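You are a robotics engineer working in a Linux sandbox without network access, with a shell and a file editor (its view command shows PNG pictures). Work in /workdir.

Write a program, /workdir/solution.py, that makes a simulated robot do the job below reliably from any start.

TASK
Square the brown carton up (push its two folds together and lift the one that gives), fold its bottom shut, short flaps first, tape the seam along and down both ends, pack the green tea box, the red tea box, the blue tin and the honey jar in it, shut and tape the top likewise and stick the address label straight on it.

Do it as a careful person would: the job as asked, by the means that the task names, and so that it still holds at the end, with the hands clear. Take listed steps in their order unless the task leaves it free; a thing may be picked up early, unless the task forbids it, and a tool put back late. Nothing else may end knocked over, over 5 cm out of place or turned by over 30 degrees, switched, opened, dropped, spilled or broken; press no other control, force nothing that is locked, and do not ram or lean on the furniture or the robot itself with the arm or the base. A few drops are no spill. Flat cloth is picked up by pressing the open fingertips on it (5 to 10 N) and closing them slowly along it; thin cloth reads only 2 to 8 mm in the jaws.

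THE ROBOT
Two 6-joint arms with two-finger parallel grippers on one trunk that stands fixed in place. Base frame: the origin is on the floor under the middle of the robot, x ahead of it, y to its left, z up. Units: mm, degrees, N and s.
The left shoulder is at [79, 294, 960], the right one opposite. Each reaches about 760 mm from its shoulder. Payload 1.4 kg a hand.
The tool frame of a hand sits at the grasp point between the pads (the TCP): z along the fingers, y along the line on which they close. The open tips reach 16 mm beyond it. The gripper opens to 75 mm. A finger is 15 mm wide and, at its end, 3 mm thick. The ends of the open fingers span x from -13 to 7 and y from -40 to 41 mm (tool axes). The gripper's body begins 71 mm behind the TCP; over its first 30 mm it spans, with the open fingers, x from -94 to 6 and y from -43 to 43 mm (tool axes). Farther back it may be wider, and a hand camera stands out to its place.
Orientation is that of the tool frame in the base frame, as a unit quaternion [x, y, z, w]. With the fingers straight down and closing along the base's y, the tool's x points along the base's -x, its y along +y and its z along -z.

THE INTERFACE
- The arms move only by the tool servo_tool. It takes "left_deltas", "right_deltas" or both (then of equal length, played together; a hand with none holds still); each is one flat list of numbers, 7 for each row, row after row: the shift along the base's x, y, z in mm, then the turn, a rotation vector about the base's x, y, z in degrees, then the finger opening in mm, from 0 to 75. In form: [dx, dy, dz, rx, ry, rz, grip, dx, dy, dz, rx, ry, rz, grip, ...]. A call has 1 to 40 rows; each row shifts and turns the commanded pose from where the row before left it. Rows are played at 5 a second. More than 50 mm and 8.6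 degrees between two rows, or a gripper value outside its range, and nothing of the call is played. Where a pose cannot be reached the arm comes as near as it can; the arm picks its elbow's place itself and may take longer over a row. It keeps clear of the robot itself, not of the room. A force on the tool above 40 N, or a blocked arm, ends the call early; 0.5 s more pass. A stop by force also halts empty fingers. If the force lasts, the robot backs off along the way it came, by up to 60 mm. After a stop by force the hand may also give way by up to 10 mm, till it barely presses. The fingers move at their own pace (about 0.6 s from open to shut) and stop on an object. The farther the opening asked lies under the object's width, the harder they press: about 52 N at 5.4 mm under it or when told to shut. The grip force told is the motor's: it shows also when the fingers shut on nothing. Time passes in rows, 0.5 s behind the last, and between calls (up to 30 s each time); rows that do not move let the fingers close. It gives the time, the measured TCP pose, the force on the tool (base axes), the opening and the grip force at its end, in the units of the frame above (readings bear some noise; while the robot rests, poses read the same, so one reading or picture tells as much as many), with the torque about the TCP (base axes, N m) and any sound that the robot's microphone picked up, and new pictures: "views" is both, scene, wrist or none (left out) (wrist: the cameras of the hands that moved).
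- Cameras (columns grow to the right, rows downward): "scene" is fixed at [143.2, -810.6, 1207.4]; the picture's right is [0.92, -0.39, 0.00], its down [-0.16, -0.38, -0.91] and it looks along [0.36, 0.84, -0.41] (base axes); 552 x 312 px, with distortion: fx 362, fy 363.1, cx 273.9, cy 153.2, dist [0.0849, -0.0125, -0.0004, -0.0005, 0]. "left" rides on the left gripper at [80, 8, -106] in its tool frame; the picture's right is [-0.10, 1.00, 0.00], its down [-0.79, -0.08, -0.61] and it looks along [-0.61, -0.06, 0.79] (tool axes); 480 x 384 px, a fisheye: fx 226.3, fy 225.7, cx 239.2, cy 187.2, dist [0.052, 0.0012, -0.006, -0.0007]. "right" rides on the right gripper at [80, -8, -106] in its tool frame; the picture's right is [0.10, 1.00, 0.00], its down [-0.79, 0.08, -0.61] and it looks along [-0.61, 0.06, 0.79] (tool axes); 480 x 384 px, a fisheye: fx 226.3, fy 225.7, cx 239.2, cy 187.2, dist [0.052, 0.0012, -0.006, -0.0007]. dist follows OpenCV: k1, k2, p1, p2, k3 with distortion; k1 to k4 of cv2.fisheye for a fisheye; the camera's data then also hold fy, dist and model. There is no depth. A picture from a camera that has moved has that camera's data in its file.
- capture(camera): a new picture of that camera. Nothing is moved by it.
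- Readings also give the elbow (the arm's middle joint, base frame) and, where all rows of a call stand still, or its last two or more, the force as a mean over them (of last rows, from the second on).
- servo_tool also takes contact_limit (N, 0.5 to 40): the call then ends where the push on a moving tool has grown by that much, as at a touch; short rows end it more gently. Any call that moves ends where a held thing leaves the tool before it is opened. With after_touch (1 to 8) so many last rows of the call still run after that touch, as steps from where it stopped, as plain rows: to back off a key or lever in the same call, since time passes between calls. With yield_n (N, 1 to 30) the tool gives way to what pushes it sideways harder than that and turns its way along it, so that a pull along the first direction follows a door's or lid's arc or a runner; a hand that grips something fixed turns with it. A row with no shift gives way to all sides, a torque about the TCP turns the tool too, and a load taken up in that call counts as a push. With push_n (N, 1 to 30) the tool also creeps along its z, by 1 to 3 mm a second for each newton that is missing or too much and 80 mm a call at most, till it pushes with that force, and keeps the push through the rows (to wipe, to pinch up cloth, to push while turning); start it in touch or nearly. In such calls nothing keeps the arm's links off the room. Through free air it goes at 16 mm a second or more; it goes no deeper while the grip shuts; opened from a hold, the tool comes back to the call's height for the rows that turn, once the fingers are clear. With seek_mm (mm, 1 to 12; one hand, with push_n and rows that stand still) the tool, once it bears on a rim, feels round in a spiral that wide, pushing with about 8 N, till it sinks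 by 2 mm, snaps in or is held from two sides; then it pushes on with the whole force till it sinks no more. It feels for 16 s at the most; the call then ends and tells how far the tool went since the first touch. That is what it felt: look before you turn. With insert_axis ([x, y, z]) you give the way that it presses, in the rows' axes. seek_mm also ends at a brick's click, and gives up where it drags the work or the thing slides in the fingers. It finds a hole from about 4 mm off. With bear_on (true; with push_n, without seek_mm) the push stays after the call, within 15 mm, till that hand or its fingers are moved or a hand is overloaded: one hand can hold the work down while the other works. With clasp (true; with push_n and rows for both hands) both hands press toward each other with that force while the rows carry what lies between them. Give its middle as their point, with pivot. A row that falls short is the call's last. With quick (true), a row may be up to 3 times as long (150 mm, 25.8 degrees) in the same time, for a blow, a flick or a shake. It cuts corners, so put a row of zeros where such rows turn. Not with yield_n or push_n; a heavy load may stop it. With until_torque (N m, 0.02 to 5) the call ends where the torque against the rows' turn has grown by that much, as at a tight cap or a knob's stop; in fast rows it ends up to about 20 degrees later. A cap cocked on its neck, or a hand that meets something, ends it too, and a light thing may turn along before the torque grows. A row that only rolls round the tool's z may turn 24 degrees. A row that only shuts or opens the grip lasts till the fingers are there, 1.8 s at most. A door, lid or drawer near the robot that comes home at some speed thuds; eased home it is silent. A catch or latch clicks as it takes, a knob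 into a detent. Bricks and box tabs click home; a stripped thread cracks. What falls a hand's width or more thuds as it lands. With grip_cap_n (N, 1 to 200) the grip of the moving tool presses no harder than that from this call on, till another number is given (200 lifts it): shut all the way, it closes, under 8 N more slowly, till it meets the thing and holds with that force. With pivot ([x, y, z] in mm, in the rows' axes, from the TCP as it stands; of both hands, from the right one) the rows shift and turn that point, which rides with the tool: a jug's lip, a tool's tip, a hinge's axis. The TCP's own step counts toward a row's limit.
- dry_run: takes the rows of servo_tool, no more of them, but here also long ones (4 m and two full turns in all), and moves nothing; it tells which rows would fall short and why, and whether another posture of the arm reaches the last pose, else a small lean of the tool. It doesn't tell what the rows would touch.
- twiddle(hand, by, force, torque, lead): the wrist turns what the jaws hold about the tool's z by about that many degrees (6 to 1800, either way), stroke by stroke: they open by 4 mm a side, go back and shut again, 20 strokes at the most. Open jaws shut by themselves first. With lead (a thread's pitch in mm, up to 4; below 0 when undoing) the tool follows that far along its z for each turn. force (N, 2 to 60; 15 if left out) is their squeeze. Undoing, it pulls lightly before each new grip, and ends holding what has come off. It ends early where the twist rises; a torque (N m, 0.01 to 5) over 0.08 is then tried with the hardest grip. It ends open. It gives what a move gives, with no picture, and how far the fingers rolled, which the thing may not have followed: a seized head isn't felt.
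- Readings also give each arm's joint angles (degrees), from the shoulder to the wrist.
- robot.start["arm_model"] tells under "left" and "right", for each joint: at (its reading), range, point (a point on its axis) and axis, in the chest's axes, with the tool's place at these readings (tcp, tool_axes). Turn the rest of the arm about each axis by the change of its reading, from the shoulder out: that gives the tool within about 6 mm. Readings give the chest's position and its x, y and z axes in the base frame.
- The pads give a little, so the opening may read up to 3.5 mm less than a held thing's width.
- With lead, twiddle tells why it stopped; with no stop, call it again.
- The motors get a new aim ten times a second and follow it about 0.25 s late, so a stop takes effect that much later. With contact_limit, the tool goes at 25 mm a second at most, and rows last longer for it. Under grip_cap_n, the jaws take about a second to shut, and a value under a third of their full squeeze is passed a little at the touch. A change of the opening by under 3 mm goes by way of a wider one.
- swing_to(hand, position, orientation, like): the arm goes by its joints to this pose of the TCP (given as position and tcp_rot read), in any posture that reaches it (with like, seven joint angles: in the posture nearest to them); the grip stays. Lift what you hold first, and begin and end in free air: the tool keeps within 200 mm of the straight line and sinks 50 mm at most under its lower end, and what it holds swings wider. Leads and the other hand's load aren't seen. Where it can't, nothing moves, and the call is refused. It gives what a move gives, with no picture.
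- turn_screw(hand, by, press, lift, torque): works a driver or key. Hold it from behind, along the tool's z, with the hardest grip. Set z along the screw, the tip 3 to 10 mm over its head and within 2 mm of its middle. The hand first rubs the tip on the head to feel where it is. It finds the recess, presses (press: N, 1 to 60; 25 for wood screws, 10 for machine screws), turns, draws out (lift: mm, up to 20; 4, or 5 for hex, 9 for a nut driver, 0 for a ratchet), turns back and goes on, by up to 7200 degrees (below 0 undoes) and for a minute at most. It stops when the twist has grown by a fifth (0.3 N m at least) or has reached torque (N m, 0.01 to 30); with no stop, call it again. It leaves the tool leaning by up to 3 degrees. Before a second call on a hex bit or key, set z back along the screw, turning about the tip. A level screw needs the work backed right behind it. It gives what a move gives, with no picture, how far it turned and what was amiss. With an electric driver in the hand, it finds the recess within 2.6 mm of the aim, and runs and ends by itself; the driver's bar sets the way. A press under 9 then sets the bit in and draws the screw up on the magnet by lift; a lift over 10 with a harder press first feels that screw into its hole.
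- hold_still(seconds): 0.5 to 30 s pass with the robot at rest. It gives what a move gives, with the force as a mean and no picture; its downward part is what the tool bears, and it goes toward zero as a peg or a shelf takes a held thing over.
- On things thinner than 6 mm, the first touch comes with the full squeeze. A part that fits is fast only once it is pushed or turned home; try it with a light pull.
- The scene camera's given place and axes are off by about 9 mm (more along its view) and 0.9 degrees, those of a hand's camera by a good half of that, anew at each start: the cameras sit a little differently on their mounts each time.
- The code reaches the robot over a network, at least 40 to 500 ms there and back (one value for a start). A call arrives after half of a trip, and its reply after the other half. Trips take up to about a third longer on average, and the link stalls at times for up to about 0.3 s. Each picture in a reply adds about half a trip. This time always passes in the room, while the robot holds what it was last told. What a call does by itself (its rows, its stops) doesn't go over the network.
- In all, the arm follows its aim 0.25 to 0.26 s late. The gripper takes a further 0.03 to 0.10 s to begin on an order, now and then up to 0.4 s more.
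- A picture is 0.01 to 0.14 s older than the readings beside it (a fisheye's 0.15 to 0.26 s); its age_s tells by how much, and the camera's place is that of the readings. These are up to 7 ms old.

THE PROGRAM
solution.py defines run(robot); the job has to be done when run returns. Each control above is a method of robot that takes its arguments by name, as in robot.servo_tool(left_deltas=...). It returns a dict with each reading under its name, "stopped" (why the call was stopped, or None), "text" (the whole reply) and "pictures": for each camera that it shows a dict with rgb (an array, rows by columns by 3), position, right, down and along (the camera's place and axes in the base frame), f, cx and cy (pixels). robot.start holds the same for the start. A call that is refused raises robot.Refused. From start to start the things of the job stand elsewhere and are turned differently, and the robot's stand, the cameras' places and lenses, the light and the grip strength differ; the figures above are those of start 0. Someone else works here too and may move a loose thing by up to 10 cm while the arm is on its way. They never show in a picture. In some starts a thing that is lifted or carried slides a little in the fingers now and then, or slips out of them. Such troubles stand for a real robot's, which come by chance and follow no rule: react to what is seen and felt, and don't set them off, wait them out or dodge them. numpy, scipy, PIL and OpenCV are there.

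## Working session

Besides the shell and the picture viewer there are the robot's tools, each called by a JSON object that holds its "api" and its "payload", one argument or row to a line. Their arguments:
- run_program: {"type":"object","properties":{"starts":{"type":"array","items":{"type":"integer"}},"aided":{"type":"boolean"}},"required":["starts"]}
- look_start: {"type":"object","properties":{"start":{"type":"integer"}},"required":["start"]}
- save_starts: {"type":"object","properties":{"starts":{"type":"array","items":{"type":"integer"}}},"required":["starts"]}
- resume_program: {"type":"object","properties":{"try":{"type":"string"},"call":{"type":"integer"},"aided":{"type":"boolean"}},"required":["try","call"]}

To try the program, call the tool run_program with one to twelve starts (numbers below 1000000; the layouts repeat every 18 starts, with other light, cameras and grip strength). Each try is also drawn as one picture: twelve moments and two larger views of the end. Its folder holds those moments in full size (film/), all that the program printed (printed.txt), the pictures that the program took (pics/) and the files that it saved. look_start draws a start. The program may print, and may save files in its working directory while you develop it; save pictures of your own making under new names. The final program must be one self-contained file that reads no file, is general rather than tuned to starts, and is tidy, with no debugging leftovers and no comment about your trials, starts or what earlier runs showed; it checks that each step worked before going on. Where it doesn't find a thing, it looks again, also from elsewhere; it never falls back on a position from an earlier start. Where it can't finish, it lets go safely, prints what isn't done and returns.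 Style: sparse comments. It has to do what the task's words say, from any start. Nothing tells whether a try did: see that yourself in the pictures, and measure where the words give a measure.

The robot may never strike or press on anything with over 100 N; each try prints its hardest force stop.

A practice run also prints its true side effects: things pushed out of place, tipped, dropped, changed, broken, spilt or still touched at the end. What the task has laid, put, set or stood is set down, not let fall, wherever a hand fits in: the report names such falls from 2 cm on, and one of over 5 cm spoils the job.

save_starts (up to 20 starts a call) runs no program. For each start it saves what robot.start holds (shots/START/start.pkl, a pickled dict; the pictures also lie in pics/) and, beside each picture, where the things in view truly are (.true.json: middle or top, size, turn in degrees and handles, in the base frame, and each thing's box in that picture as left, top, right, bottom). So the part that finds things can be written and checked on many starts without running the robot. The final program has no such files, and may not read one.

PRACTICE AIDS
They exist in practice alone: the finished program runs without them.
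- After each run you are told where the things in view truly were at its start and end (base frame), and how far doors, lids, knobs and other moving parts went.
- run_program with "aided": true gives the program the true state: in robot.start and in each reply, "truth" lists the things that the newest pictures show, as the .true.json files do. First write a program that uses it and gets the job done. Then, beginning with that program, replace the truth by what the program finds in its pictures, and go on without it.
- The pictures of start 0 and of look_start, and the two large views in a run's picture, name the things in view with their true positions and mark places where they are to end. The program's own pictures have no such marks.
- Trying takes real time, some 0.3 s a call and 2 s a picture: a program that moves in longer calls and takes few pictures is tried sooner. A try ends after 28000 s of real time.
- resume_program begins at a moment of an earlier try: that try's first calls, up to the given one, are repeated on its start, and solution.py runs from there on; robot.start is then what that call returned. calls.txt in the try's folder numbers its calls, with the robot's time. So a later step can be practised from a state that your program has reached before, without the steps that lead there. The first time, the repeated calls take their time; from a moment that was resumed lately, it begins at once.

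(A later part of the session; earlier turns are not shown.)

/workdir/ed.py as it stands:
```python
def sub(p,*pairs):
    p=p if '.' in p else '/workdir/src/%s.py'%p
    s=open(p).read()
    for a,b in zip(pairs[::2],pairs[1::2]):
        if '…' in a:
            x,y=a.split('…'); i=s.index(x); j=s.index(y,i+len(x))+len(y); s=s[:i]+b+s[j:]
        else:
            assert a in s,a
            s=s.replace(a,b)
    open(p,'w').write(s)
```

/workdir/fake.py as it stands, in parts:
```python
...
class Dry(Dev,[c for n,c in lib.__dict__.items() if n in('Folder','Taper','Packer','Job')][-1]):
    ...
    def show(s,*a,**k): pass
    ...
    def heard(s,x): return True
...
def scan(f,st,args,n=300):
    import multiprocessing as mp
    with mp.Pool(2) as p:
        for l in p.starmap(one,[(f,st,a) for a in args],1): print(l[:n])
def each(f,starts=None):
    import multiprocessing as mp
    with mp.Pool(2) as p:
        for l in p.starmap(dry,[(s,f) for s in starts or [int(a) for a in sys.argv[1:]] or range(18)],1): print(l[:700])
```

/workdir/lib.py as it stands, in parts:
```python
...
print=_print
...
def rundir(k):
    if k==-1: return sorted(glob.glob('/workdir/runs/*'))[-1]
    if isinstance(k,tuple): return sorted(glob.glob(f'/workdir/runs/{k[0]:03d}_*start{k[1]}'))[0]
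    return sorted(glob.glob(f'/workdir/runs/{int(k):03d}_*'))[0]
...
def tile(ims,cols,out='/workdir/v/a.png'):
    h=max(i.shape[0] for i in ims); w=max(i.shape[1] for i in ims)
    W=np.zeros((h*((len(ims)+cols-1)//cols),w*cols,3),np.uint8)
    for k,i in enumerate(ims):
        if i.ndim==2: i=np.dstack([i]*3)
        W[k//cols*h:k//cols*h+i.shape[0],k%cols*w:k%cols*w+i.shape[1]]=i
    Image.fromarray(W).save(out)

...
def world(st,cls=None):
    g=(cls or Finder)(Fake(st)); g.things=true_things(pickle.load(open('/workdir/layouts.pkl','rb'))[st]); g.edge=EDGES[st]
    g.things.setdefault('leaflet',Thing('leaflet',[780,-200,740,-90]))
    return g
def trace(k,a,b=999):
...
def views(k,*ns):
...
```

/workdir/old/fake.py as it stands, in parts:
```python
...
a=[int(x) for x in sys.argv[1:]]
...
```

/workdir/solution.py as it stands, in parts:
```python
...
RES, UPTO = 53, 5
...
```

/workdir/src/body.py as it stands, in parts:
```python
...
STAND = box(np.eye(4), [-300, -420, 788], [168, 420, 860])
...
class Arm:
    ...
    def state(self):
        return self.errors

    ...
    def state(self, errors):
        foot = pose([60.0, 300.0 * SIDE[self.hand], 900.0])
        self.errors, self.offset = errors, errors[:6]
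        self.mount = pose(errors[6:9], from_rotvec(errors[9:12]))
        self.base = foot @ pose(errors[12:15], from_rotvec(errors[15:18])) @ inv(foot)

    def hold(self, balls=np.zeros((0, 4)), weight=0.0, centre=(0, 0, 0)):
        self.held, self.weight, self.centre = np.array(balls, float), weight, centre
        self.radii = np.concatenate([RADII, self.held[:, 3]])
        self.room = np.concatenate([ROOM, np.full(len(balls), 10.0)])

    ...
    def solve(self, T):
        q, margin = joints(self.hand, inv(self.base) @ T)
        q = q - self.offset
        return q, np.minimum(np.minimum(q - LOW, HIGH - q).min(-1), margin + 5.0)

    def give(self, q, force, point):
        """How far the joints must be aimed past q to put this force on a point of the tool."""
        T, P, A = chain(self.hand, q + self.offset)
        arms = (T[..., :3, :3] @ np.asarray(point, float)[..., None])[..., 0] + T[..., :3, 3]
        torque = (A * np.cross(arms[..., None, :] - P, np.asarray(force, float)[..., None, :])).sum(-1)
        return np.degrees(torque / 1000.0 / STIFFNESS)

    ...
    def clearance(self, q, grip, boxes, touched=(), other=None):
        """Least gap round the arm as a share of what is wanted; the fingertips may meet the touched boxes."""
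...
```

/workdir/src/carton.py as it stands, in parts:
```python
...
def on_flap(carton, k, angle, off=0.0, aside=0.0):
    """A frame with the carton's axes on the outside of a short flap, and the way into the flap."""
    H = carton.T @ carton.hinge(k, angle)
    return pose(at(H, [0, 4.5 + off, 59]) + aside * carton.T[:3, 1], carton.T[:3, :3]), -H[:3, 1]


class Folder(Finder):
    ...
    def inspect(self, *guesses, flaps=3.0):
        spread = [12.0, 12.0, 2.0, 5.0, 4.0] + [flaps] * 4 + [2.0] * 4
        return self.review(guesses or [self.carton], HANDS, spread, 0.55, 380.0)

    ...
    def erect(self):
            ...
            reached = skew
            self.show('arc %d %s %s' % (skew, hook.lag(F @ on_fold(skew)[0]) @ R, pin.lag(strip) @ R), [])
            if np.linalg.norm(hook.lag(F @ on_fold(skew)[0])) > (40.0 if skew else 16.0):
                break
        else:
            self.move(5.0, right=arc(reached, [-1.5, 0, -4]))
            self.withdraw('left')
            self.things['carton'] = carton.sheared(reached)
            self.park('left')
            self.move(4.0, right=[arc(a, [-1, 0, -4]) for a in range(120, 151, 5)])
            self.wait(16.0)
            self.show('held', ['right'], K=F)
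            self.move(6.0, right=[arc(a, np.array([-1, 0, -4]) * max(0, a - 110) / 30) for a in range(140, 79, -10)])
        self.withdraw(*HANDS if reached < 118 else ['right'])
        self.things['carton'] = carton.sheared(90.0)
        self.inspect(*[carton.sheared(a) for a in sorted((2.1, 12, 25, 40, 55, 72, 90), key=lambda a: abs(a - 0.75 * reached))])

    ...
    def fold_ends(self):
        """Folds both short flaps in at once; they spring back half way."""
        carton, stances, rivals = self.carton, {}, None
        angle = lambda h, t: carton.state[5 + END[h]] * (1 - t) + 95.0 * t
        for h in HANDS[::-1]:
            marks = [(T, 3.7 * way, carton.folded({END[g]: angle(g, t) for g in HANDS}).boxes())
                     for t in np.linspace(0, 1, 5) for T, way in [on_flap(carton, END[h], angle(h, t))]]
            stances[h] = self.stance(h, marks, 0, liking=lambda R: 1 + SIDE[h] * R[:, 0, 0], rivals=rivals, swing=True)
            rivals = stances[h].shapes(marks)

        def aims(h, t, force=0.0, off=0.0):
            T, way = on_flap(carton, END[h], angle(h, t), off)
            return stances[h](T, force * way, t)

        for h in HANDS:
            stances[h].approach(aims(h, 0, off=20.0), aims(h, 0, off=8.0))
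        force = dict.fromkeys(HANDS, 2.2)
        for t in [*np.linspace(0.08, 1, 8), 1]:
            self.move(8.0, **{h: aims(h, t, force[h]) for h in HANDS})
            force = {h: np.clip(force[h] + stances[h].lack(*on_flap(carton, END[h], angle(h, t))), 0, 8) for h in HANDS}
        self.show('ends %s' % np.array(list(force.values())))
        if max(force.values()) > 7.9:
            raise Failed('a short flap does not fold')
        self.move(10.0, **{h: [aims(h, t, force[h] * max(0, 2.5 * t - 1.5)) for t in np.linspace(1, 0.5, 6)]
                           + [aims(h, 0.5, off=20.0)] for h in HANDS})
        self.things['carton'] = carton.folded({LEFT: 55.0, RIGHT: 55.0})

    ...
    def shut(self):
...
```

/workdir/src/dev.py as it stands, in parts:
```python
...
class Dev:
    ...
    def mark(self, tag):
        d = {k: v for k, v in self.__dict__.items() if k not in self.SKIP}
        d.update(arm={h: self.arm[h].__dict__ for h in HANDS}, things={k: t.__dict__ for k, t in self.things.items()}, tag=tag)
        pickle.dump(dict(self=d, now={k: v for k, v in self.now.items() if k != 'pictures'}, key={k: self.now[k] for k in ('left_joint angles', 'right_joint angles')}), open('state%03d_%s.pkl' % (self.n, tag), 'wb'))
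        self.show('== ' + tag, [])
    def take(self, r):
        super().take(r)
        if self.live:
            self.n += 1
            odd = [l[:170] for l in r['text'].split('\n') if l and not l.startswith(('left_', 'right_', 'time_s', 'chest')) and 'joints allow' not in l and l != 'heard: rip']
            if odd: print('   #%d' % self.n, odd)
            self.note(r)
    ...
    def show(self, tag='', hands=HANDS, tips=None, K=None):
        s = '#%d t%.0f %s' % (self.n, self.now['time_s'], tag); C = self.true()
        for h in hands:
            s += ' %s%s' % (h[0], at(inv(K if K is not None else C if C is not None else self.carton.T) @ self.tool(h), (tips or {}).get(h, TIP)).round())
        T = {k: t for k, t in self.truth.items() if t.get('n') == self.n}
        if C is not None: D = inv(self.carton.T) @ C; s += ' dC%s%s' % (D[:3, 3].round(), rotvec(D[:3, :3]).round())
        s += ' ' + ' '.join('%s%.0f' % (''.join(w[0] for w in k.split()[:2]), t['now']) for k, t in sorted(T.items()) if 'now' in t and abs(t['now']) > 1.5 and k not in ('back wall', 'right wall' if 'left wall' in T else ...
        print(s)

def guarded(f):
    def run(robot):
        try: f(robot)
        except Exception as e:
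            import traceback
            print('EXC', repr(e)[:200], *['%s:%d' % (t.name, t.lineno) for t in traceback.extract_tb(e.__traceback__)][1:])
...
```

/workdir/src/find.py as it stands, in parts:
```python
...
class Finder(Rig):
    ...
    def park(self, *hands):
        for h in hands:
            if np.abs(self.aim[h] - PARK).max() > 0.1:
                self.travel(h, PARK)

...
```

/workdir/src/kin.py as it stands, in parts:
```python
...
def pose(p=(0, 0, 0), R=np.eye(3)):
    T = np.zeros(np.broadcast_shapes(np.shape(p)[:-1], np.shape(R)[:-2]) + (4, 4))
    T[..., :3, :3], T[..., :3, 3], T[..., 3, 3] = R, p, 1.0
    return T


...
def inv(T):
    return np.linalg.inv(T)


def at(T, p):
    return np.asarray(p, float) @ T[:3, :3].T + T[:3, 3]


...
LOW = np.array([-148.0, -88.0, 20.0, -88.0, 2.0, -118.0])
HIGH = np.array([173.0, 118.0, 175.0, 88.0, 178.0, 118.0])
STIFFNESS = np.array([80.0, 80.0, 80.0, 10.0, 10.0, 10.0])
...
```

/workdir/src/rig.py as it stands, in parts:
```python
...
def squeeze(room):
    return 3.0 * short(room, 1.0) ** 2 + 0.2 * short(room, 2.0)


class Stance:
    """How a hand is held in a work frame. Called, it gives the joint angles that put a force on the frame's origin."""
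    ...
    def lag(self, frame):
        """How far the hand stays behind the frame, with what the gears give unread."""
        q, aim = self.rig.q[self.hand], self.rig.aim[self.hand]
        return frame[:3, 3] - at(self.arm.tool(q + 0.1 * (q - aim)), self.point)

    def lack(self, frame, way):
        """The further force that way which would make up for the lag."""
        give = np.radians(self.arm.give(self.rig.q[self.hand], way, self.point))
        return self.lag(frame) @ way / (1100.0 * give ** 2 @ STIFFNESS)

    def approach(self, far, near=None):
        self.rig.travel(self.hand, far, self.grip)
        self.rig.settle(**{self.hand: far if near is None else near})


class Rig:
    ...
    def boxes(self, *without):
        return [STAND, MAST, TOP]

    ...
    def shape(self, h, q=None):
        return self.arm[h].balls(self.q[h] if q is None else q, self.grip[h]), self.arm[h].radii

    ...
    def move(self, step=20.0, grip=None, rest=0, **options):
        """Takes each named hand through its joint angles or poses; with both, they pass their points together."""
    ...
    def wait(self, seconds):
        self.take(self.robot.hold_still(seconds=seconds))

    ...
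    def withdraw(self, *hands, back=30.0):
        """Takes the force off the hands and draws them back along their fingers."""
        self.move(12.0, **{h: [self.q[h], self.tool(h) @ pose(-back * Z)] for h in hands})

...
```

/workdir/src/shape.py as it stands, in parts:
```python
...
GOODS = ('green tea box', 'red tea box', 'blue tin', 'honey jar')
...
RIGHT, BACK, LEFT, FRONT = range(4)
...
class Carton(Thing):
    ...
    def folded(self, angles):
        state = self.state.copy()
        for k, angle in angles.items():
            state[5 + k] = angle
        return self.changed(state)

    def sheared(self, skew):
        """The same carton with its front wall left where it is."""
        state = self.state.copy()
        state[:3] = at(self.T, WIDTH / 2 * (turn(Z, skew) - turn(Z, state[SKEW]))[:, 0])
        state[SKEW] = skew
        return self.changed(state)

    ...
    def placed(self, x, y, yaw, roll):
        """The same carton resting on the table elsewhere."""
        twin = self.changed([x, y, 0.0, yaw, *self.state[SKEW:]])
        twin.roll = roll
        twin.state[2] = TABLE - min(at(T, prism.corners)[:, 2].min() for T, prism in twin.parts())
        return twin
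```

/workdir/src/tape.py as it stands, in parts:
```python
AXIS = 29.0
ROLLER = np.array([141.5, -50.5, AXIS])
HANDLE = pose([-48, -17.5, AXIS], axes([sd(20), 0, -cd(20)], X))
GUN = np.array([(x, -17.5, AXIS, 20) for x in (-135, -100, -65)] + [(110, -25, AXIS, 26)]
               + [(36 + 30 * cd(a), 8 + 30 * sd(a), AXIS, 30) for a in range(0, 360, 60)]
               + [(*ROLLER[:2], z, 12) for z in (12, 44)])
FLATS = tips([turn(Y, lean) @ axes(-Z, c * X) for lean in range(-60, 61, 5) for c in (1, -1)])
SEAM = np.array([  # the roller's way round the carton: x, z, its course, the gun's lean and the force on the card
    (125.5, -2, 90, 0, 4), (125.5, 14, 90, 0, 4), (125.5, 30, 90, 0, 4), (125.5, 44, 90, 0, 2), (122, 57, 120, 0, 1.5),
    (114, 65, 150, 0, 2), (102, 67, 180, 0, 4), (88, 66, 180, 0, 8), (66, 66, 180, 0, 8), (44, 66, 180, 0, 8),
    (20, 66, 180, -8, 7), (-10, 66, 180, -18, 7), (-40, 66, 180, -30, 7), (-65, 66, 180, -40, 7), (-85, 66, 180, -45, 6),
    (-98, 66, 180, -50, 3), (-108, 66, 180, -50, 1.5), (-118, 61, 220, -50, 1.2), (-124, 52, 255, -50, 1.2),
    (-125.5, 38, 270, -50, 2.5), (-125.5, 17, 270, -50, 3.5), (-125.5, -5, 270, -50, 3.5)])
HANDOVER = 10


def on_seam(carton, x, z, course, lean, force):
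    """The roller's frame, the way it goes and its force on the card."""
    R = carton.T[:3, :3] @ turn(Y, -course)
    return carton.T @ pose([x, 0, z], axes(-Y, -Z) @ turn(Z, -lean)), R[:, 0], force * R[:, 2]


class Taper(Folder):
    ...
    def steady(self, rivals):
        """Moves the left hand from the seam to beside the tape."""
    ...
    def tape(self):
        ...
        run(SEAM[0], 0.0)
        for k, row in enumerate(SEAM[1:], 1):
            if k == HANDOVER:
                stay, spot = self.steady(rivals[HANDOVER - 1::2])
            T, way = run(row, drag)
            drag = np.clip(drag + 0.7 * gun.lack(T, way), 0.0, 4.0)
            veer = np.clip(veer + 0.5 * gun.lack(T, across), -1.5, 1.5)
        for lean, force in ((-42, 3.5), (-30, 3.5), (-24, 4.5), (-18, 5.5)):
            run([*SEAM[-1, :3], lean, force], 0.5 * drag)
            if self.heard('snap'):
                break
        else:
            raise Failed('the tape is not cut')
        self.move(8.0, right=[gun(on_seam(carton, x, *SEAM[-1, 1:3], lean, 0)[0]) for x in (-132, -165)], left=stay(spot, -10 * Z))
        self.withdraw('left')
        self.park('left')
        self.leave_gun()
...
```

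```bash
cd /workdir && cat > t.py <<'E'
from ed import sub
sub('carton',"    def tuck(self…    def twist",'''    def brace(self):
        """Sets the left fingertip against the left wall; gives its aim for a force on the carton to be met."""
        T = self.carton.T @ pose([-116.5, 0, 10])
        stance = self.stance('left', [(T, 3 * T[:3, 0], self.carton.boxes())], 0, liking=lambda R: 2 - 2 * R[:, 0, 2])
        stance.approach(stance(T @ pose(-20 * X)), stance(T @ pose(-8 * X)))
        return lambda force: stance(T, 0.8 * max(0.0, -force @ T[:3, 0]) * T[:3, 0])

    def tuck(self, k, last, aside=0.0, swept=(), brace=None):
        """Presses a short flap far in with the right hand and stays there; gives the deed of letting go."""
        carton, first = self.carton, min(self.carton.state[5 + k] - 7.0, 75.0)

        def press(angle, force, off=0.0):
            T, way = on_flap(carton, k, angle, off, aside)
            return T, force * (2.0 * way - Z) / (2.0 - way[2])

        def go(*steps):
            self.move(8.0, right=[aims(*step) for step in steps], **({'left': [brace(press(*step)[1]) for step in steps]} if brace else {}))

        def let_go():
            go(*[(a, force * max(0, a + 40 - last) / 50, 3.0) for a in np.linspace(last, 85, 6)], (75, 0, 25.0))

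        marks = [(*press(a, 3.5), [*carton.folded({k: a}).boxes(), *swept]) for a in np.linspace(first, last, 5)]
        marks[0] = (*press(first, 0.0, 15.0), marks[0][2])
        stance = self.stance('right', marks, 0, liking=lambda R: 1 + R[:, 2, 2], rivals=[self.shape('left')], swing=True)
        aims = lambda angle, *how: stance(*press(angle, *how), (angle - first) / (last - first))
        stance.approach(aims(first, 0, 15.0), aims(first, 0, 8.0))
        force = 2.5
        go((first, 0), (first + 15, 1.5))
        for angle in [*np.arange(90, last, 12), last, last]:
            go((angle, force))
            force = np.clip(force + stance.lack(*on_flap(carton, k, angle, 0.0, aside)), 0, 7)
        self.show('deep %.1f' % force, ['right'])
        self.things['carton'] = carton.folded({k: 88.0})
        return let_go

    def twist''',
"        self.park('left')\n        away = self.tuck(LEFT…self.park('right')","""        let_go = self.tuck(LEFT, 150.0, brace=self.brace())
        self.wait(9.0)
        let_go()
        self.withdraw('left')
        self.inspect(flaps=8.0)
        self.show('tucked %s' % self.carton.state[4:9], [])
        self.park('left')
        let_go = self.tuck(RIGHT, 104.0, 22.0, [self.carton.folded({FRONT: a}).boxes()[FRONT] for a in (25, 50, 78)])
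        self.twist(FRONT)
        let_go()
        self.park('right')""","{LEFT: 55.0, RIGHT: 55.0}","{LEFT: 52.0, RIGHT: 45.0}")
sub('dev',"self.show('== ' + tag, [])","self.show('== %s %s' % (tag, self.carton.state[4:9].round()), [])")
E
python3 t.py; cat > t2.py <<'E'
from fake import *
def f(g):
    g.things['carton']=g.carton.sheared(90).placed(400,-170,-55,0); g.shut()
each(f,[1])
E
python3 t2.py; ./mk 54 6
```

```text
1 cpu5 t169 
06:41:38
```

{"api": "resume_program", "payload": {
  "try": "054_start1",
  "call": 77,
  "aided": true
}}

```text
start 1: the program ran to its end; ended at 661 s after 167 calls; force stops 0; side effects: none; picture: runs/055_start1/film.png
truly, at the start (base frame, mm): brown carton middle [440.0, -215.0, 742.0], turned -95.0 degrees; green tea box middle [342.0, 27.0, 760.0], turned -152.0 degrees; brown carton inside top [395.0, -211.0, 818.0], turned -95.0 degrees; red tea box middle [365.0, 185.0, 760.0], turned -87.0 degrees; blue tin middle [459.0, 51.0, 760.0], turned 12.0 degrees; honey jar middle [484.0, 183.0, 760.0], turned 153.0 degrees; address label middle [583.0, 72.0, 815.0], turned -76.0 degrees; brown carton left bottom flap middle [358.0, -173.0, 748.0], turned to 0.0 degrees (shut 90.0, open 0.0); brown carton front bottom flap middle [351.0, -208.0, 742.0], turned to 0.0 degrees (shut 90.0, open 0.0); brown carton left wall middle [443.0, -180.0, 748.0], turned to 2.0 degrees (shut 90.0, open 0.0); brown carton back bottom flap middle [339.0, -357.0, 751.0], turned to 0.0 degrees (shut 90.0, open 0.0); brown carton left top flap middle [527.0, -187.0, 748.0], turned to 0.0 degrees (shut 90.0, open 0.0); brown carton back wall middle [428.0, -364.0, 751.0], turned to 178.0 degrees (shut 90.0, open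 0.0); brown carton right bottom flap middle [340.0, -393.0, 744.0], turned to -0.0 degrees (shut 90.0, open 0.0); brown carton right wall middle [425.0, -400.0, 744.0], turned to 2.0 degrees (shut 90.0, open 0.0); brown carton back top flap middle [516.0, -372.0, 751.0], turned to 0.0 degrees (shut 90.0, open 0.0)
truly, at the end (base frame, mm): brown carton middle [454.0, -122.0, 792.0], turned -55.0 degrees; green tea box middle [342.0, 27.0, 760.0], turned -152.0 degrees; red tea box middle [365.0, 185.0, 760.0], turned -87.0 degrees; blue tin middle [459.0, 51.0, 760.0], turned 12.0 degrees; honey jar middle [484.0, 183.0, 760.0], turned 153.0 degrees; address label middle [583.0, 72.0, 815.0], turned -76.0 degrees; brown carton left top flap middle [327.0, -76.0, 877.0], turned to -0.0 degrees (shut 90.0, open 0.0); brown carton back top flap middle [329.0, -211.0, 881.0], turned to 0.6 degrees (shut 90.0, open 0.0); brown carton right top flap middle [457.0, -258.0, 877.0], turned to 0.0 degrees (shut 90.0, open 0.0); brown carton left wall middle [327.0, -76.0, 792.0], turned to 90.0 degrees (shut 90.0, open 0.0); brown carton front top flap middle [453.0, -123.0, 881.0], turned to 1.2 degrees (shut 90.0, open 0.0); brown carton back wall middle [329.0, -212.0, 792.0], turned to 90.0 degrees (shut 90.0, open 0.0); brown carton left bottom flap middle [349.0, -107.0, 746.0], turned to 90.4 degrees (shut 90.0, open 0.0); brown carton right wall middle [456.0, -258.0, 792.0], turned to 90.0 degrees (shut 90.0, open 0.0); brown carton back bottom flap middle [360.0, -189.0, 742.0], turned to 90.1 degrees (shut 90.0, open 0.0); brown carton front bottom flap middle [423.0, -145.0, 742.0], turned to 90.2 degrees (shut 90.0, open 0.0)
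truly, parts that move: brown carton left bottom flap turns from 90 (shut) to 0 (open) degrees: 0 at the start, 0 to 154.3 on the way, 90.4 at the end; brown carton front bottom flap turns from 90 (shut) to 0 (open) degrees: 0 at the start, -0.5 to 90.3 on the way, 90.2 at the end; brown carton left wall turns from 90 (shut) to 0 (open) degrees: 2 at the start, 2 to 92.9 on the way, 90 at the end; brown carton back bottom flap turns from 90 (shut) to 0 (open) degrees: 0 at the start, -0.9 to 90.3 on the way, 90.1 at the end; brown carton left top flap turns from 90 (shut) to 0 (open) degrees: 0 at the start, 0 to 0 on the way, -0 at the end; brown carton back wall turns from 90 (shut) to 0 (open) degrees: 178 at the start, 87.1 to 178 on the way, 90 at the end; brown carton right bottom flap turns from 90 (shut) to 0 (open) degrees: -0 at the start, -0 to 98.6 on the way, 89.9 at the end; brown carton right wall turns from 90 (shut) to 0 (open) degrees: 2 at the start, 2 to 92.9 on the way, 90 at the end
```

```bash
cd /workdir && ./last 80
```

```text
runs/055_start1 06:50:24
#93 t288 ends [3.2 4.2] l[-53 2 44] r[56 1 48] dC[-3 -2 -3][0 -0 -1] lb103 lw90 rb90
#109 t317 deep 2.8 r[-79 -3 -3] dC[-1 -1 -3][0 0 -1] lb154 lw90 rb48
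#116 t345 tucked [89.7 47.7 -1 97.1 -0.7] dC[-1 -0 -3][-0 0 0] lb93 lw90 rb48
#124 t363 deep 3.2 r[58 21 40] dC[-2 -0 -3][0 -0 0] lb93 lw89 rb98
#129 t386 twist 2.5 [-2.7 1.3 0.7] dC[-1 2 -3][0 0 0] fb78 lb93 lw90 rb98
#141 t420 twist 2.5 [0.5 1.5 -1.5] dC[0 0 -3][0 0 -0] bb78 fb37 lb93 lw91 rb89
#148 t437 == s4 [90 87 45 93 41] dC[0 -0 0][-0 0 0] bb45 fb37 lb93 lw90 rb86
#172 t488 125 -2 0.0 [1 0 -1] r dC[0 -2 -0][0 0 0] bb90 fb90 lb93 lw90 rb90
#173 t490 125 14 1.2 [1 -1 -2] r dC[0 -2 -0][0 0 0] bb90 fb90 lb93 lw90 rb90
#174 t491 125 30 0.9 [2 -1 -1] r dC[0 -2 -0][0 0 0] bb90 fb90 lb93 lw90 rb90
#175 t493 125 44 0.9 [3 0 -4] dC[0 -2 -0][0 0 0] bb90 fb90 lb93 lw90 rb90
#176 t494 122 57 0.5 [9 1 0] dC[0 -2 -0][0 0 0] bb90 fb90 lb93 lw90 rb90
#177 t494 114 65 0.1 [3 5 5] dC[0 -2 -0][0 0 0] bb90 fb90 lb93 lw90 rb90
#178 t496 102 67 0.0 [-11 6 8] dC[0 -2 -0][0 0 0] bb90 fb90 lb93 lw90 rb90
#179 t497 88 66 0.4 [-28 7 9] r dC[0 -2 -0][0 0 0] bb90 fb90 lb93 lw90 rb90
#180 t499 66 66 1.5 [-51 6 8] dC[0 -1 -0][0 0 0] bb90 fb90 lb93 lw90 rb90
#181 t501 44 66 3.5 [44 8 2] r dC[0 -1 -0][0 0 0] bb90 fb90 lb93 lw90 rb90
#188 t515 20 66 1.6 [31 3 3] r dC[0 -1 0][0 0 0] bb90 fb90 lb93 lw90 rb90
#189 t518 -10 66 0.2 [7 -2 2] dC[0 -1 0][0 0 0] bb90 fb90 lb93 lw90 rb90
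#190 ['heard: rip, rip']
#190 t522 -40 66 0.0 [4 -2 3] r dC[0 -1 0][0 0 0] bb90 fb90 lb93 lw90 rb90
#191 t524 -65 66 0.0 [6 -6 2] r dC[0 -1 0][0 0 0] bb90 fb90 lb93 lw90 rb90
#192 t526 -85 66 0.0 [5 -4 3] r dC[0 -1 0][0 0 0] bb90 fb90 lb93 lw90 rb90
#193 t528 -98 66 0.0 [3 -3 3] dC[0 -1 0][0 0 0] bb90 fb90 lb93 lw90 rb90
#194 t529 -108 66 0.0 [5 -3 4] dC[0 -1 0][0 0 0] bb90 fb90 lb93 lw90 rb90
#195 t530 -118 61 0.0 [-1 0 2] dC[0 -1 0][0 0 0] bb90 fb90 lb93 lw90 rb90
#196 t531 -124 52 0.0 [-5 1 -5] dC[0 -1 0][0 0 0] bb90 fb90 lb93 lw90 rb90
#197 t532 -125 38 0.5 [-7 -2 -20] r dC[0 -1 0][0 0 0] bb90 fb90 lb93 lw90 rb90
#198 t534 -125 17 3.1 [-6 -7 -42] dC[0 -1 0][0 0 0] bb90 fb90 lb93 lw90 rb90
#199 t535 -125 -5 4.0 [2 7 19] dC[0 -1 0][0 0 0] bb90 fb90 lb93 lw90 rb90
#200 t538 -125 -5 0.8 [1 2 5] dC[0 -1 0][0 0 0] bb90 fb90 lb93 lw90 rb90
#201 ['heard: snap']
#201 t540 -125 -5 0.8 [6 -5 -4] dC[0 -1 0][0 0 0] bb90 fb90 lb93 lw90 rb90
#216 t578 == s5 [90 90 90 90 91] dC[1 1 -2][-0 -0 0] bb90 fb90 ft2 lb93 lw90 rb90
#244 t661 == s6 [91 0 1 -1 -0] dC[0 -1 -2][-0 0 0] lw90
```

```bash
cd /workdir && python3 -c "
from lib import *
V=views(55); print([v.n for v in V]); tile([np.clip(v.rgb*1.2,0,255)[:290] for v in V if v.n>200][:6],2)"; cat > mk <<'E'
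#!/bin/bash
# mk RES UPTO [file]
cd /workdir; (cat src/{kin,body,shape,cam,rig,find,carton,tape,pack,job,dev}.py; echo "RES, UPTO = $1, $2"; cat ${3:-go.py}) > solution.py; python3 -m py_compile solution.py; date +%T
E
./mk 55 11
```

```text
[114, 116, 146, 148, 150, 152, 214, 216, 228, 230, 242, 244]
06:50:32
```

View /workdir/v/a.png

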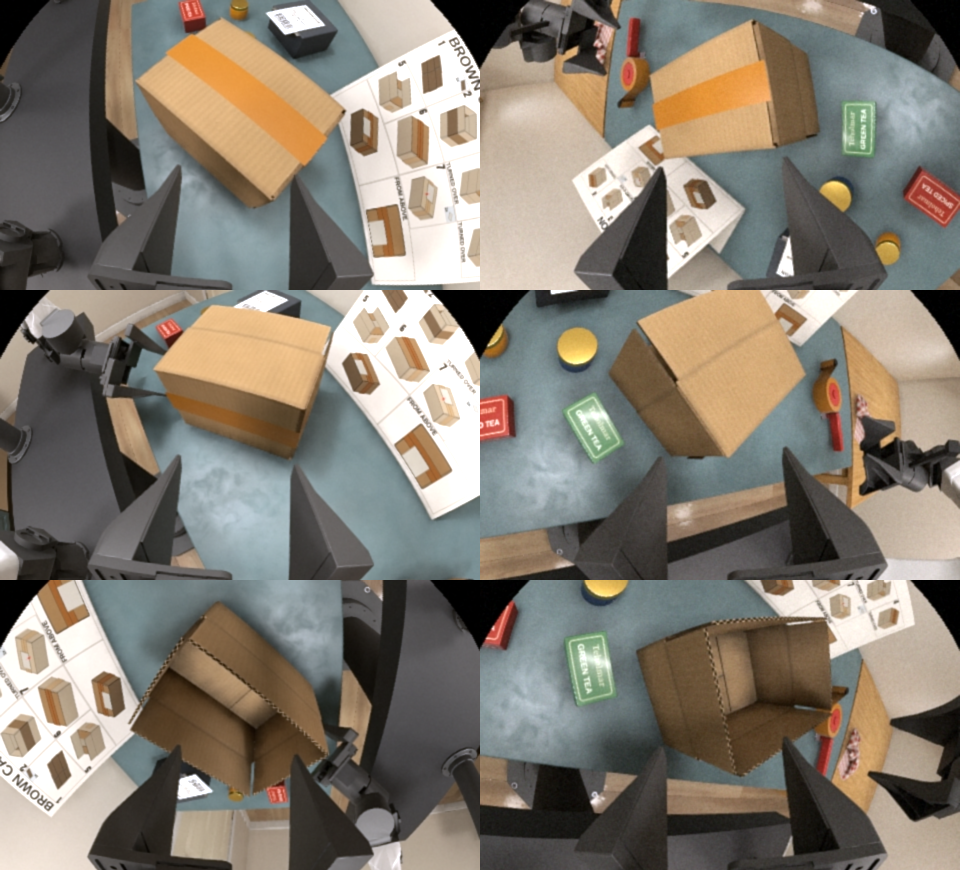

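```bash
cd /workdir && ls runs/055_start1/film; python3 -c "
from lib import *
V={v.n:v for v in views(55)}; c=lambda n,x,y:cv2.resize(np.clip(V[n].rgb*1.4,0,255)[y:y+150,x:x+160],None,fx=2.5,fy=2.5,interpolation=cv2.INTER_CUBIC).clip(0,255)
F=sorted(glob.glob(rundir(55)+'/film/*'))
tile([c(214,220,60),c(216,190,10),c(230,110,20)]+[cv2.resize(np.array(Image.open(f).convert('RGB')),(640,360))[:,150:550] for f in F[7:10]],3)"
```

```text
00_211s.png
01_248s.png
02_277s.png
03_297s.png
04_331s.png
05_371s.png
06_411s.png
07_459s.png
08_510s.png
09_537s.png
10_597s.png
11_661s.png
```

View /workdir/v/a.png

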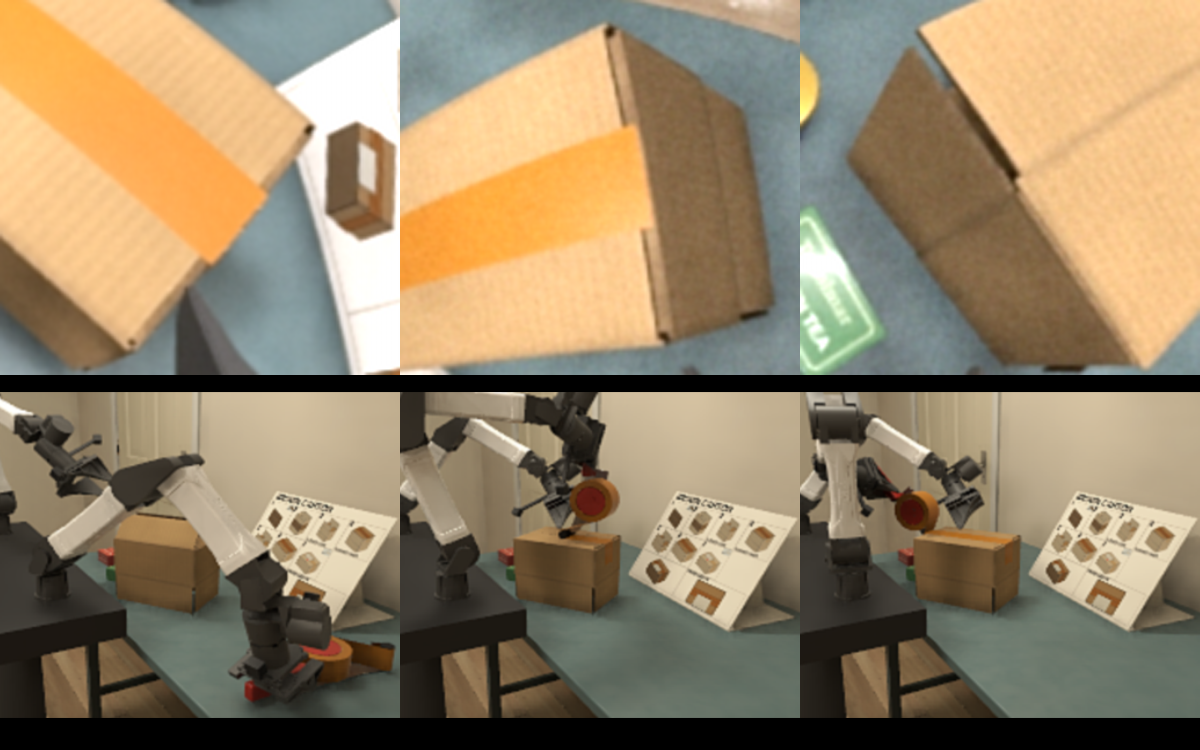

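```bash
cd /workdir && cat > t2.py <<'E'
from fake import *
g=world(1,Dry); gun=Stance(g,'right',22.,0,pose(-ROLLER)@HANDLE); arm=g.arm['right']
arm.hold(np.column_stack([at(inv(HANDLE), GUN[:, :3]), GUN[:, 3]]), 4.0, at(inv(HANDLE), [15, -5, AXIS]))
for place in ((400,-170,-55),(360,-170,-57),(360,-170,-69),(470,-170,-49)):
  for top in (0,1):
    c=g.carton.sheared(90).folded({k:90*top for k in range(4,8)}).placed(*place,0); s=''
    for lean in (-50,-56,-62):
        T,w,f=on_seam(c,-122.5,-5,270,lean,4); q,m=arm.solve(T@gun.G); a=gun(T,f)+arm.give(q,4*Z,arm.centre)
        s+=' | %.0f %.0f %.1f %.1f'%(m,np.minimum(a-LOW,HIGH-a).min(),arm.clearance(q,22,g.boxes('carton','tape gun')),arm.clearance(a,22,[STAND]))
    print(place,top,s,q.round(),a.round())
E
python3 t2.py
```

```text
(400, -170, -55) 0  | 28 22 2.4 2.5 | 24 18 1.9 2.5 | 21 14 1.5 2.5 [ 87.  13. 129. -25. 157. -38.] [ 86.  12. 128. -23. 164. -43.]
(400, -170, -55) 1  | 28 21 2.0 2.5 | 24 17 1.3 2.5 | 21 14 0.4 1.8 [ 87.  27. 133. -42. 157. -38.] [ 86.  26. 133. -40. 164. -43.]
(360, -170, -57) 0  | 21 14 0.9 2.5 | 18 11 0.0 2.5 | 15 8 -0.5 2.5 [ 92.  15. 123. -10. 163. -26.] [ 91.  14. 123.  -6. 170. -32.]
(360, -170, -57) 1  | 21 14 0.9 2.5 | 18 10 0.0 2.5 | 14 7 -0.5 2.0 [ 92.  27. 128. -26. 164. -26.] [ 91.  26. 128. -22. 171. -31.]
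(360, -170, -69) 0  | 17 10 2.5 2.5 | 14 7 2.5 2.5 | 11 4 2.2 2.5 [ 84.  28. 102.  10. 167. -15.] [ 83.  27. 102.  15. 174. -20.]
(360, -170, -69) 1  | 17 10 2.0 2.5 | 14 7 1.3 2.5 | 11 4 0.4 2.3 [ 85.  37. 107.  -4. 167. -14.] [ 84.  36. 107.   1. 174. -20.]
(470, -170, -49) 0  | 38 38 2.5 2.5 | 38 33 2.5 2.5 | 35 29 2.5 2.5 [ 77.   9. 138. -40. 143. -49.] [ 76.   8. 137. -40. 149. -55.]
(470, -170, -49) 1  | 30 31 2.5 2.5 | 32 32 2.5 2.5 | 28 28 1.9 2.5 [ 78.  25. 142. -60. 143. -49.] [ 77.  24. 142. -60. 149. -55.]
```

```bash
cd /workdir && cat > t.py <<'E'
from ed import sub
sub('tape',"SEAM = np.array([…HANDOVER = 10","""SEAM = np.array([  # the roller's way round the carton: x, z, its course, the gun's lean and the force on the card
    (122.5, -4, 90, 0, 4), (122.5, 16, 90, 0, 4), (122.5, 36, 90, 0, 3.5), (123, 48, 90, 0, 0.5), (124, 62, 90, 0, 0),
    (119, 70, 180, 0, 0), (104, 70, 180, 0, 0), (100, 63, 180, 0, 3), (88, 63, 180, 0, 8), (66, 63, 180, 0, 8),
    (44, 63, 180, 0, 8), (20, 63, 180, -8, 7), (-10, 63, 180, -20, 7), (-40, 63, 180, -33, 7), (-65, 63, 180, -44, 7),
    (-85, 63, 180, -52, 6), (-98, 63, 180, -57, 3), (-108, 64, 180, -57, 0.5), (-122, 64, 180, -57, 0),
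    (-128, 54, 270, -57, 0), (-127, 42, 270, -57, 0), (-122.5, 38, 270, -57, 3), (-122.5, 24, 270, -57, 4),
    (-122.5, 8, 270, -57, 4), (-122.5, -10, 270, -57, 4)])
HANDOVER = 11""",
"        carton, drag, veer = self.carton, 1.2, 0.0…        rivals","""        carton, trim = self.carton, np.zeros(3)
        along = carton.T[:3, 0]
        rivals""",
"        def run(row, pull):…        start =","""        def run(row, gain=0.8):
            T, way, push = on_seam(carton, *row)
            free = np.array([way, carton.T[:3, 1], np.cross(way, carton.T[:3, 1])])[:3 - push.any()]
            for _ in range(1 if push.any() else 4):
                force = push + 0.6 * way + trim
                self.move(6.0, right=gun(T, force), left=stay(spot, -10 * Z - 0.6 * (force @ along) * along))
                self.show('%d %d %s %s %s' % (row[0], row[1], trim @ carton.T[:3, :3], (gun.lag(T) @ carton.T[:3, :3]).round(), 'r' * self.heard('rip')), [])
                trim[:] = np.clip(trim + gain * gun.lack(T, *free) @ free, -3.0, 3.0)
                if np.abs(free @ gun.lag(T)).max() < 3.5:
                    break

        start =""",
"        run(SEAM[0], 0.0)…        for lean, force in","""        for k, row in enumerate(SEAM):
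            if k == HANDOVER:
                stay, spot = self.steady(rivals[HANDOVER - 1::2])
            run(row)
        for lean, force in""",", 0.5 * drag)",", 0.0)")
sub('rig',"    def lack(self, frame, way):…STIFFNESS)\n",'''    def lack(self, frame, *ways):
        """The further force each way which would make up for the lag in these ways."""
        give = np.radians(self.arm.give(self.rig.q[self.hand], ways, self.point))
        return np.linalg.solve(1100.0 * give * STIFFNESS @ give.T + np.eye(len(ways)), ways @ self.lag(frame)).squeeze()
''')
sub('dev',"        print(s)\n","        a, _, b = s.partition(' dC'); b = b.replace('-0 ', '0 ').replace('-0]', '0]'); print(a + (' dC' + b) * (b != getattr(self, 'said', 0))); self.said = b\n","l != 'heard: rip'","not l.startswith('heard: rip')")
E
python3 t.py; cat > t2.py <<'E'
from fake import *
def f(g):
    g.things['carton']=g.carton.sheared(90).folded({0:88,2:88,1:45,3:45}).placed(400,-170,-55,0); g.tape()
each(f,[1])
E
python3 t2.py; ./mk 55 14
```

```text
1 cpu3 t146 
06:51:41
```

{"api": "resume_program", "payload": {
  "try": "055_start1",
  "call": 148,
  "aided": true
}}

```text
start 1: the program ran to its end; ended at 1042 s after 267 calls; force stops 0; side effects: parcel back top is still touched; parcel right top is still touched; picture: runs/056_start1/film.png
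truly, at the start (base frame, mm): brown carton middle [440.0, -215.0, 742.0], turned -95.0 degrees; green tea box middle [342.0, 27.0, 760.0], turned -152.0 degrees; brown carton inside top [395.0, -211.0, 818.0], turned -95.0 degrees; red tea box middle [365.0, 185.0, 760.0], turned -87.0 degrees; blue tin middle [459.0, 51.0, 760.0], turned 12.0 degrees; honey jar middle [484.0, 183.0, 760.0], turned 153.0 degrees; address label middle [583.0, 72.0, 815.0], turned -76.0 degrees; brown carton left bottom flap middle [358.0, -173.0, 748.0], turned to 0.0 degrees (shut 90.0, open 0.0); brown carton front bottom flap middle [351.0, -208.0, 742.0], turned to 0.0 degrees (shut 90.0, open 0.0); brown carton left wall middle [443.0, -180.0, 748.0], turned to 2.0 degrees (shut 90.0, open 0.0); brown carton back bottom flap middle [339.0, -357.0, 751.0], turned to 0.0 degrees (shut 90.0, open 0.0); brown carton left top flap middle [527.0, -187.0, 748.0], turned to 0.0 degrees (shut 90.0, open 0.0); brown carton back wall middle [428.0, -364.0, 751.0], turned to 178.0 degrees (shut 90.0, open 0.0); brown carton right bottom flap middle [340.0, -393.0, 744.0], turned to -0.0 degrees (shut 90.0, open 0.0); brown carton right wall middle [425.0, -400.0, 744.0], turned to 2.0 degrees (shut 90.0, open 0.0); brown carton back top flap middle [516.0, -372.0, 751.0], turned to 0.0 degrees (shut 90.0, open 0.0)
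truly, at the end (base frame, mm): brown carton middle [437.0, -134.0, 792.0], turned -55.0 degrees; green tea box middle [409.0, -142.0, 766.0], turned -55.0 degrees; brown carton inside top [375.0, -178.0, 748.0], turned -55.0 degrees; red tea box middle [351.0, -181.0, 766.0], turned -54.0 degrees; blue tin middle [453.0, -214.0, 767.0], turned -46.0 degrees; honey jar middle [394.0, -248.0, 768.0], turned 47.0 degrees; address label middle [583.0, 72.0, 815.0], turned -76.0 degrees; brown carton right top flap middle [418.0, -239.0, 834.0], turned to 98.4 degrees (shut 90.0, open 0.0); brown carton right wall middle [439.0, -269.0, 792.0], turned to 89.9 degrees (shut 90.0, open 0.0); brown carton front top flap middle [437.0, -133.0, 881.0], turned to -0.6 degrees (shut 90.0, open 0.0); brown carton back top flap middle [311.0, -223.0, 881.0], turned to -1.4 degrees (shut 90.0, open 0.0); brown carton right bottom flap middle [417.0, -238.0, 745.0], turned to 89.7 degrees (shut 90.0, open 0.0); brown carton left top flap middle [332.0, -118.0, 837.0], turned to 92.9 degrees (shut 90.0, open 0.0); brown carton front bottom flap middle [406.0, -156.0, 742.0], turned to 90.0 degrees (shut 90.0, open 0.0); brown carton back wall middle [312.0, -223.0, 792.0], turned to 90.1 degrees (shut 90.0, open 0.0); brown carton back bottom flap middle [343.0, -201.0, 742.0], turned to 90.0 degrees (shut 90.0, open 0.0)
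truly, parts that move: brown carton left bottom flap turns from 90 (shut) to 0 (open) degrees: 0 at the start, 0 to 154.3 on the way, 89.7 at the end; brown carton front bottom flap turns from 90 (shut) to 0 (open) degrees: 0 at the start, -0.5 to 90.3 on the way, 90 at the end; brown carton left wall turns from 90 (shut) to 0 (open) degrees: 2 at the start, 2 to 91 on the way, 89.9 at the end; brown carton back bottom flap turns from 90 (shut) to 0 (open) degrees: 0 at the start, -0.9 to 90.3 on the way, 90 at the end; brown carton left top flap turns from 90 (shut) to 0 (open) degrees: 0 at the start, 0 to 153.5 on the way, 92.9 at the end; brown carton back wall turns from 90 (shut) to 0 (open) degrees: 178 at the start, 89 to 178 on the way, 90.1 at the end; brown carton right bottom flap turns from 90 (shut) to 0 (open) degrees: -0 at the start, -0 to 98.6 on the way, 89.7 at the end; brown carton right wall turns from 90 (shut) to 0 (open) degrees: 2 at the start, 2 to 91 on the way, 89.9 at the end
```

```bash
cd /workdir && ./last 120
```

```text
runs/056_start1 07:07:36
#175 t490 122 -4 [0 0 0] [-1 -1 -2] dC[0 2 0][-0 0 0] bb90 fb90 lb93 lw90 rb90
#176 t492 122 16 [-0 -0 -0.2] [-2 -1 2] r
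#177 t493 122 36 [0 -0.4 0.3] [-2 1 2]
#178 t495 123 48 [0 -0.4 0.4] [2 -3 -5]
#179 t497 124 62 [-0 -0.3 -0.1] [-1 -2 1]
#180 t498 119 70 [-0 -0.8 0.3] [13 5 4]
#181 t498 119 70 [0.5 -0.7 0.5] [2 1 -3]
#182 t500 104 70 [0.6 -0.2 -0.1] [2 1 1]
#183 t501 100 63 [0.6 -0.2 -0 ] [-0 2 -2] r
#184 t503 88 63 [0.6 -0.1 -0 ] [-10 -0 -2]
#185 t505 66 63 [0.1 0.1 -0 ] [-10 -4 -3] r
#186 t506 44 63 [-0.2 -0.1 -0 ] [-3 -2 -3] r
#191 t518 20 63 [-0.3 -0.2 -0 ] [5 -2 -3] r dC[0 2 0][0 0 0] bb90 bt2 fb90 lb93 lw90 rb90
#192 t521 -10 63 [-0 -0.4 -0 ] [-2 -0 -3] r
#193 t524 -40 63 [-0.1 -0.5 -0 ] [-2 -1 -2] r
#194 t527 -65 63 [-0.3 -0.7 -0 ] [0 -1 -2] r
#195 t530 -85 63 [-0.4 -0.8 -0 ] [1 0 -2] r
#196 t531 -98 63 [-0.3 -0.7 -0 ] [2 -1 -1]
#197 t532 -108 64 [-0.1 -0.6 -0 ] [4 -3 -0]
#198 t533 -122 64 [0 -0.8 -0 ] [7 -3 3]
#199 t534 -122 64 [0.4 -0.8 0.1] [-0 -1 -1]
#200 t536 -128 54 [0.4 -0.9 0.1] [-1 1 1]
#201 t536 -127 42 [0.3 -0.7 0.3] [2 -1 1]
#202 t538 -122 38 [0.5 -0.7 0.4] [6 -1 1] r
#203 t539 -122 24 [0.5 -0.8 0.4] [6 -2 2] r
#204 t541 -122 8 [0.5 -1.1 0.6] [6 -2 2] r dC[1 1 0][0 0 0] bb90 bt2 fb90 lb93 lw90 rb90
#205 t542 -122 -10 [0.5 -1.4 0.7] [5 -1 1] dC[2 2 0][0 0 0] bb90 bt2 fb90 lb93 lw90 rb90
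#206 t545 -122 -10 [0.5 -1.5 0.8] [4 0 2]
#207 ['heard: snap']
#207 t547 -122 -10 [0.5 -1.5 0.8] [-1 -2 -8] dC[11 2 0][0 0 2] bb90 bt2 fb90 lb93 lw90 rb90
#224 t595 == s5 [90 90 90 90 91] dC[1 2 -2][-0 -0 0] bb90 fb90 lb93 lw90 rb90
#252 t674 == s6 [91 1 -0 -1 1] dC[-1 -0 -2][-0 0 0] lw90
#262 t708 green tea box 50.6 dC[-1 -0 -2][-0 -0 0] lw90
#269 t725 set [1.5 -0.2 1.7] dC[-1 -0 -2][-0 0 0] lw90
#276 t742 == s7 [90 -1 -1 0 -1] dC[-0 1 -2][0 0 0] lw90
#283 t758 red tea box 50.6
#289 t768 set [2.2 -0.6 2.1] dC[-0 1 -2][-0 0 0] lw90
#301 t791 red tea box 50.6 dC[-0 1 -2][-0 -0 0] lw90
why put r 3.0 0:carton49=0.1 1:carton14=0.3
#308 t806 set [3 -0 0.7] dC[-1 -5 -2][-0 0 0] lw90
#315 t823 == s8 [90 -0 -2 0 -3] dC[-0 1 -2][0 0 0] lw90
#323 t840 blue tin 55.8 dC[-0 1 -2][-0 -0 0] lw90
#331 t856 set [3.6 -0.4 3.7] dC[-0 1 -2][-0 0 0] rw90
#338 t874 == s9 [90 0 -2 0 -3] dC[0 1 -3][-0 0 1] lw90
#348 t895 honey jar 45.0 dC[0 1 -3][-0 -0 1] lw90
why put r 2.3 0:carton35=0.2 1:carton35=0.2
#356 t912 set [3 -1 0.6] dC[1 -3 -3][-0 0 -0] rw90
#363 t931 == s10 [90 0 -2 1 -3] dC[0 1 -3][-0 -0 0] lw90
#379 t959 ends [3.2 3 ] l[-54 -3 45] r[52 -2 47] dC[0 1 -3][0 0 0] lt102 lw90 rt91
#394 t987 deep 3.1 r[-79 0 -0] dC[0 1 -3][0 -0 0] lt153 lw90
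#401 t1012 tucked [90.3 47.2 -1.3 95.7 -1.6] dC[-1 0 -3][0 0 0] lt93 lw90 rt48
#410 t1031 deep 2.4 r[55 20 40] dC[-1 0 -3][-0 -0 0] lt93 rt98 rw90
why twist l 3.5 0:aimed=-0.0 1:aimed=0.4 4:carton31=0.4
#415 ["left hand out of reach, approached as far as the arm can: row 6 (row 6: the arm would meet the robot's body; short by 4.0 mm and 1.0 degrees)"]
EXC Failed('a move was cut short') run:1716 shut:1301 twist:1280 move:693 play:710
```

```bash
cd /workdir && python3 -c "
from lib import *
V={v.n:v for v in views(56)}; print(list(V)); tile([np.clip(V[n].rgb*1.3,0,255)[:260,70:400] for n in (222,224,238,361,363,401)],3)
for n in (224,238,252,276,315,338,363): trace(56,n,n)"
cat > t2.py <<'E'
from fake import *
def f(g,x,yaw):
    g.why=0
    for k in GOODS: del g.things[k]
    del g.things['leaflet']
    g.things['carton']=g.carton.sheared(90).folded({0:88,2:92,4:90,5:90,6:90,7:90}).placed(x,-170,yaw,0); g.twist(FRONT); g.twist(BACK)
scan(f,1,[(x,y) for x in (350,380,410,440) for y in (-50,-58,-66,-74)],130)
E
python3 t2.py
```

```text
[150, 152, 222, 224, 235, 237, 250, 252, 257, 274, 276, 279, 297, 313, 315, 320, 336, 338, 343, 361, 363, 399, 401]
(350, -50) cpu1 t59 twist l 9.7 3:carton15=-0.8 4:carton31=-0.8; twist l 1.1 4:carton25=0.5
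(350, -58) cpu1 t59 twist l 5.6 2:room48=0.5 2:aimed=0.1 3:carton15=-0.2 3:room48=0.4 4:carton31=-0.3; twist l 2.0 4:J4=0.5 4:cart
(350, -66) cpu1 t59 twist l 4.4 0:room48=0.3 0:aimed=-0.1 1:aimed=0.4 4:carton31=0.5; twist l 3.4 4:J4=0.1 4:carton25=0.5
(350, -74) cpu1 t58 twist l 0.3; twist l 3.8 4:J4=0.1 4:carton25=0.5
(380, -50) cpu1 t59 twist l 5.9 1:aimed=0.4 2:aimed=0.2 3:carton15=-0.2 4:J4=0.5 4:carton31=-0.3; twist l 1.1 4:carton25=0.5
(380, -58) cpu1 t57 twist l 2.8 0:aimed=0.1 4:carton31=0.5; twist l 0.8
(380, -66) cpu1 t57 twist l 0.2; twist l 1.5 4:J4=0.4
(380, -74) cpu1 t58 twist l 0.2; twist l 2.1 4:J4=0.4 4:carton25=0.5
(410, -50) cpu1 t57 twist l 0.7; twist l 0.4
(410, -58) cpu1 t57 twist l 0.2; twist l 0.5
(410, -66) cpu1 t59 twist l 0.2; twist l 1.4 4:carton25=0.5
(410, -74) cpu1 t57 twist l 0.2; twist l 1.2 4:carton25=0.5
(440, -50) cpu1 t57 twist l 0.2; twist l 0.4
(440, -58) cpu1 t59 twist l 0.2; twist l 0.8
(440, -66) cpu1 t59 twist l 0.2; twist l 0.8
(440, -74) cpu1 t58 twist l 0.1; twist l 0.3Traceback (most recent call last):
  File "<string>", line 3, in <module>
    V={v.n:v for v in views(56)}; print(list(V)); tile([np.clip(V[n].rgb*1.3,0,255)[:260,70:400] for n in (222,224,238,361,363,401)],3)
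                                                                ~^^^
KeyError: 238
```

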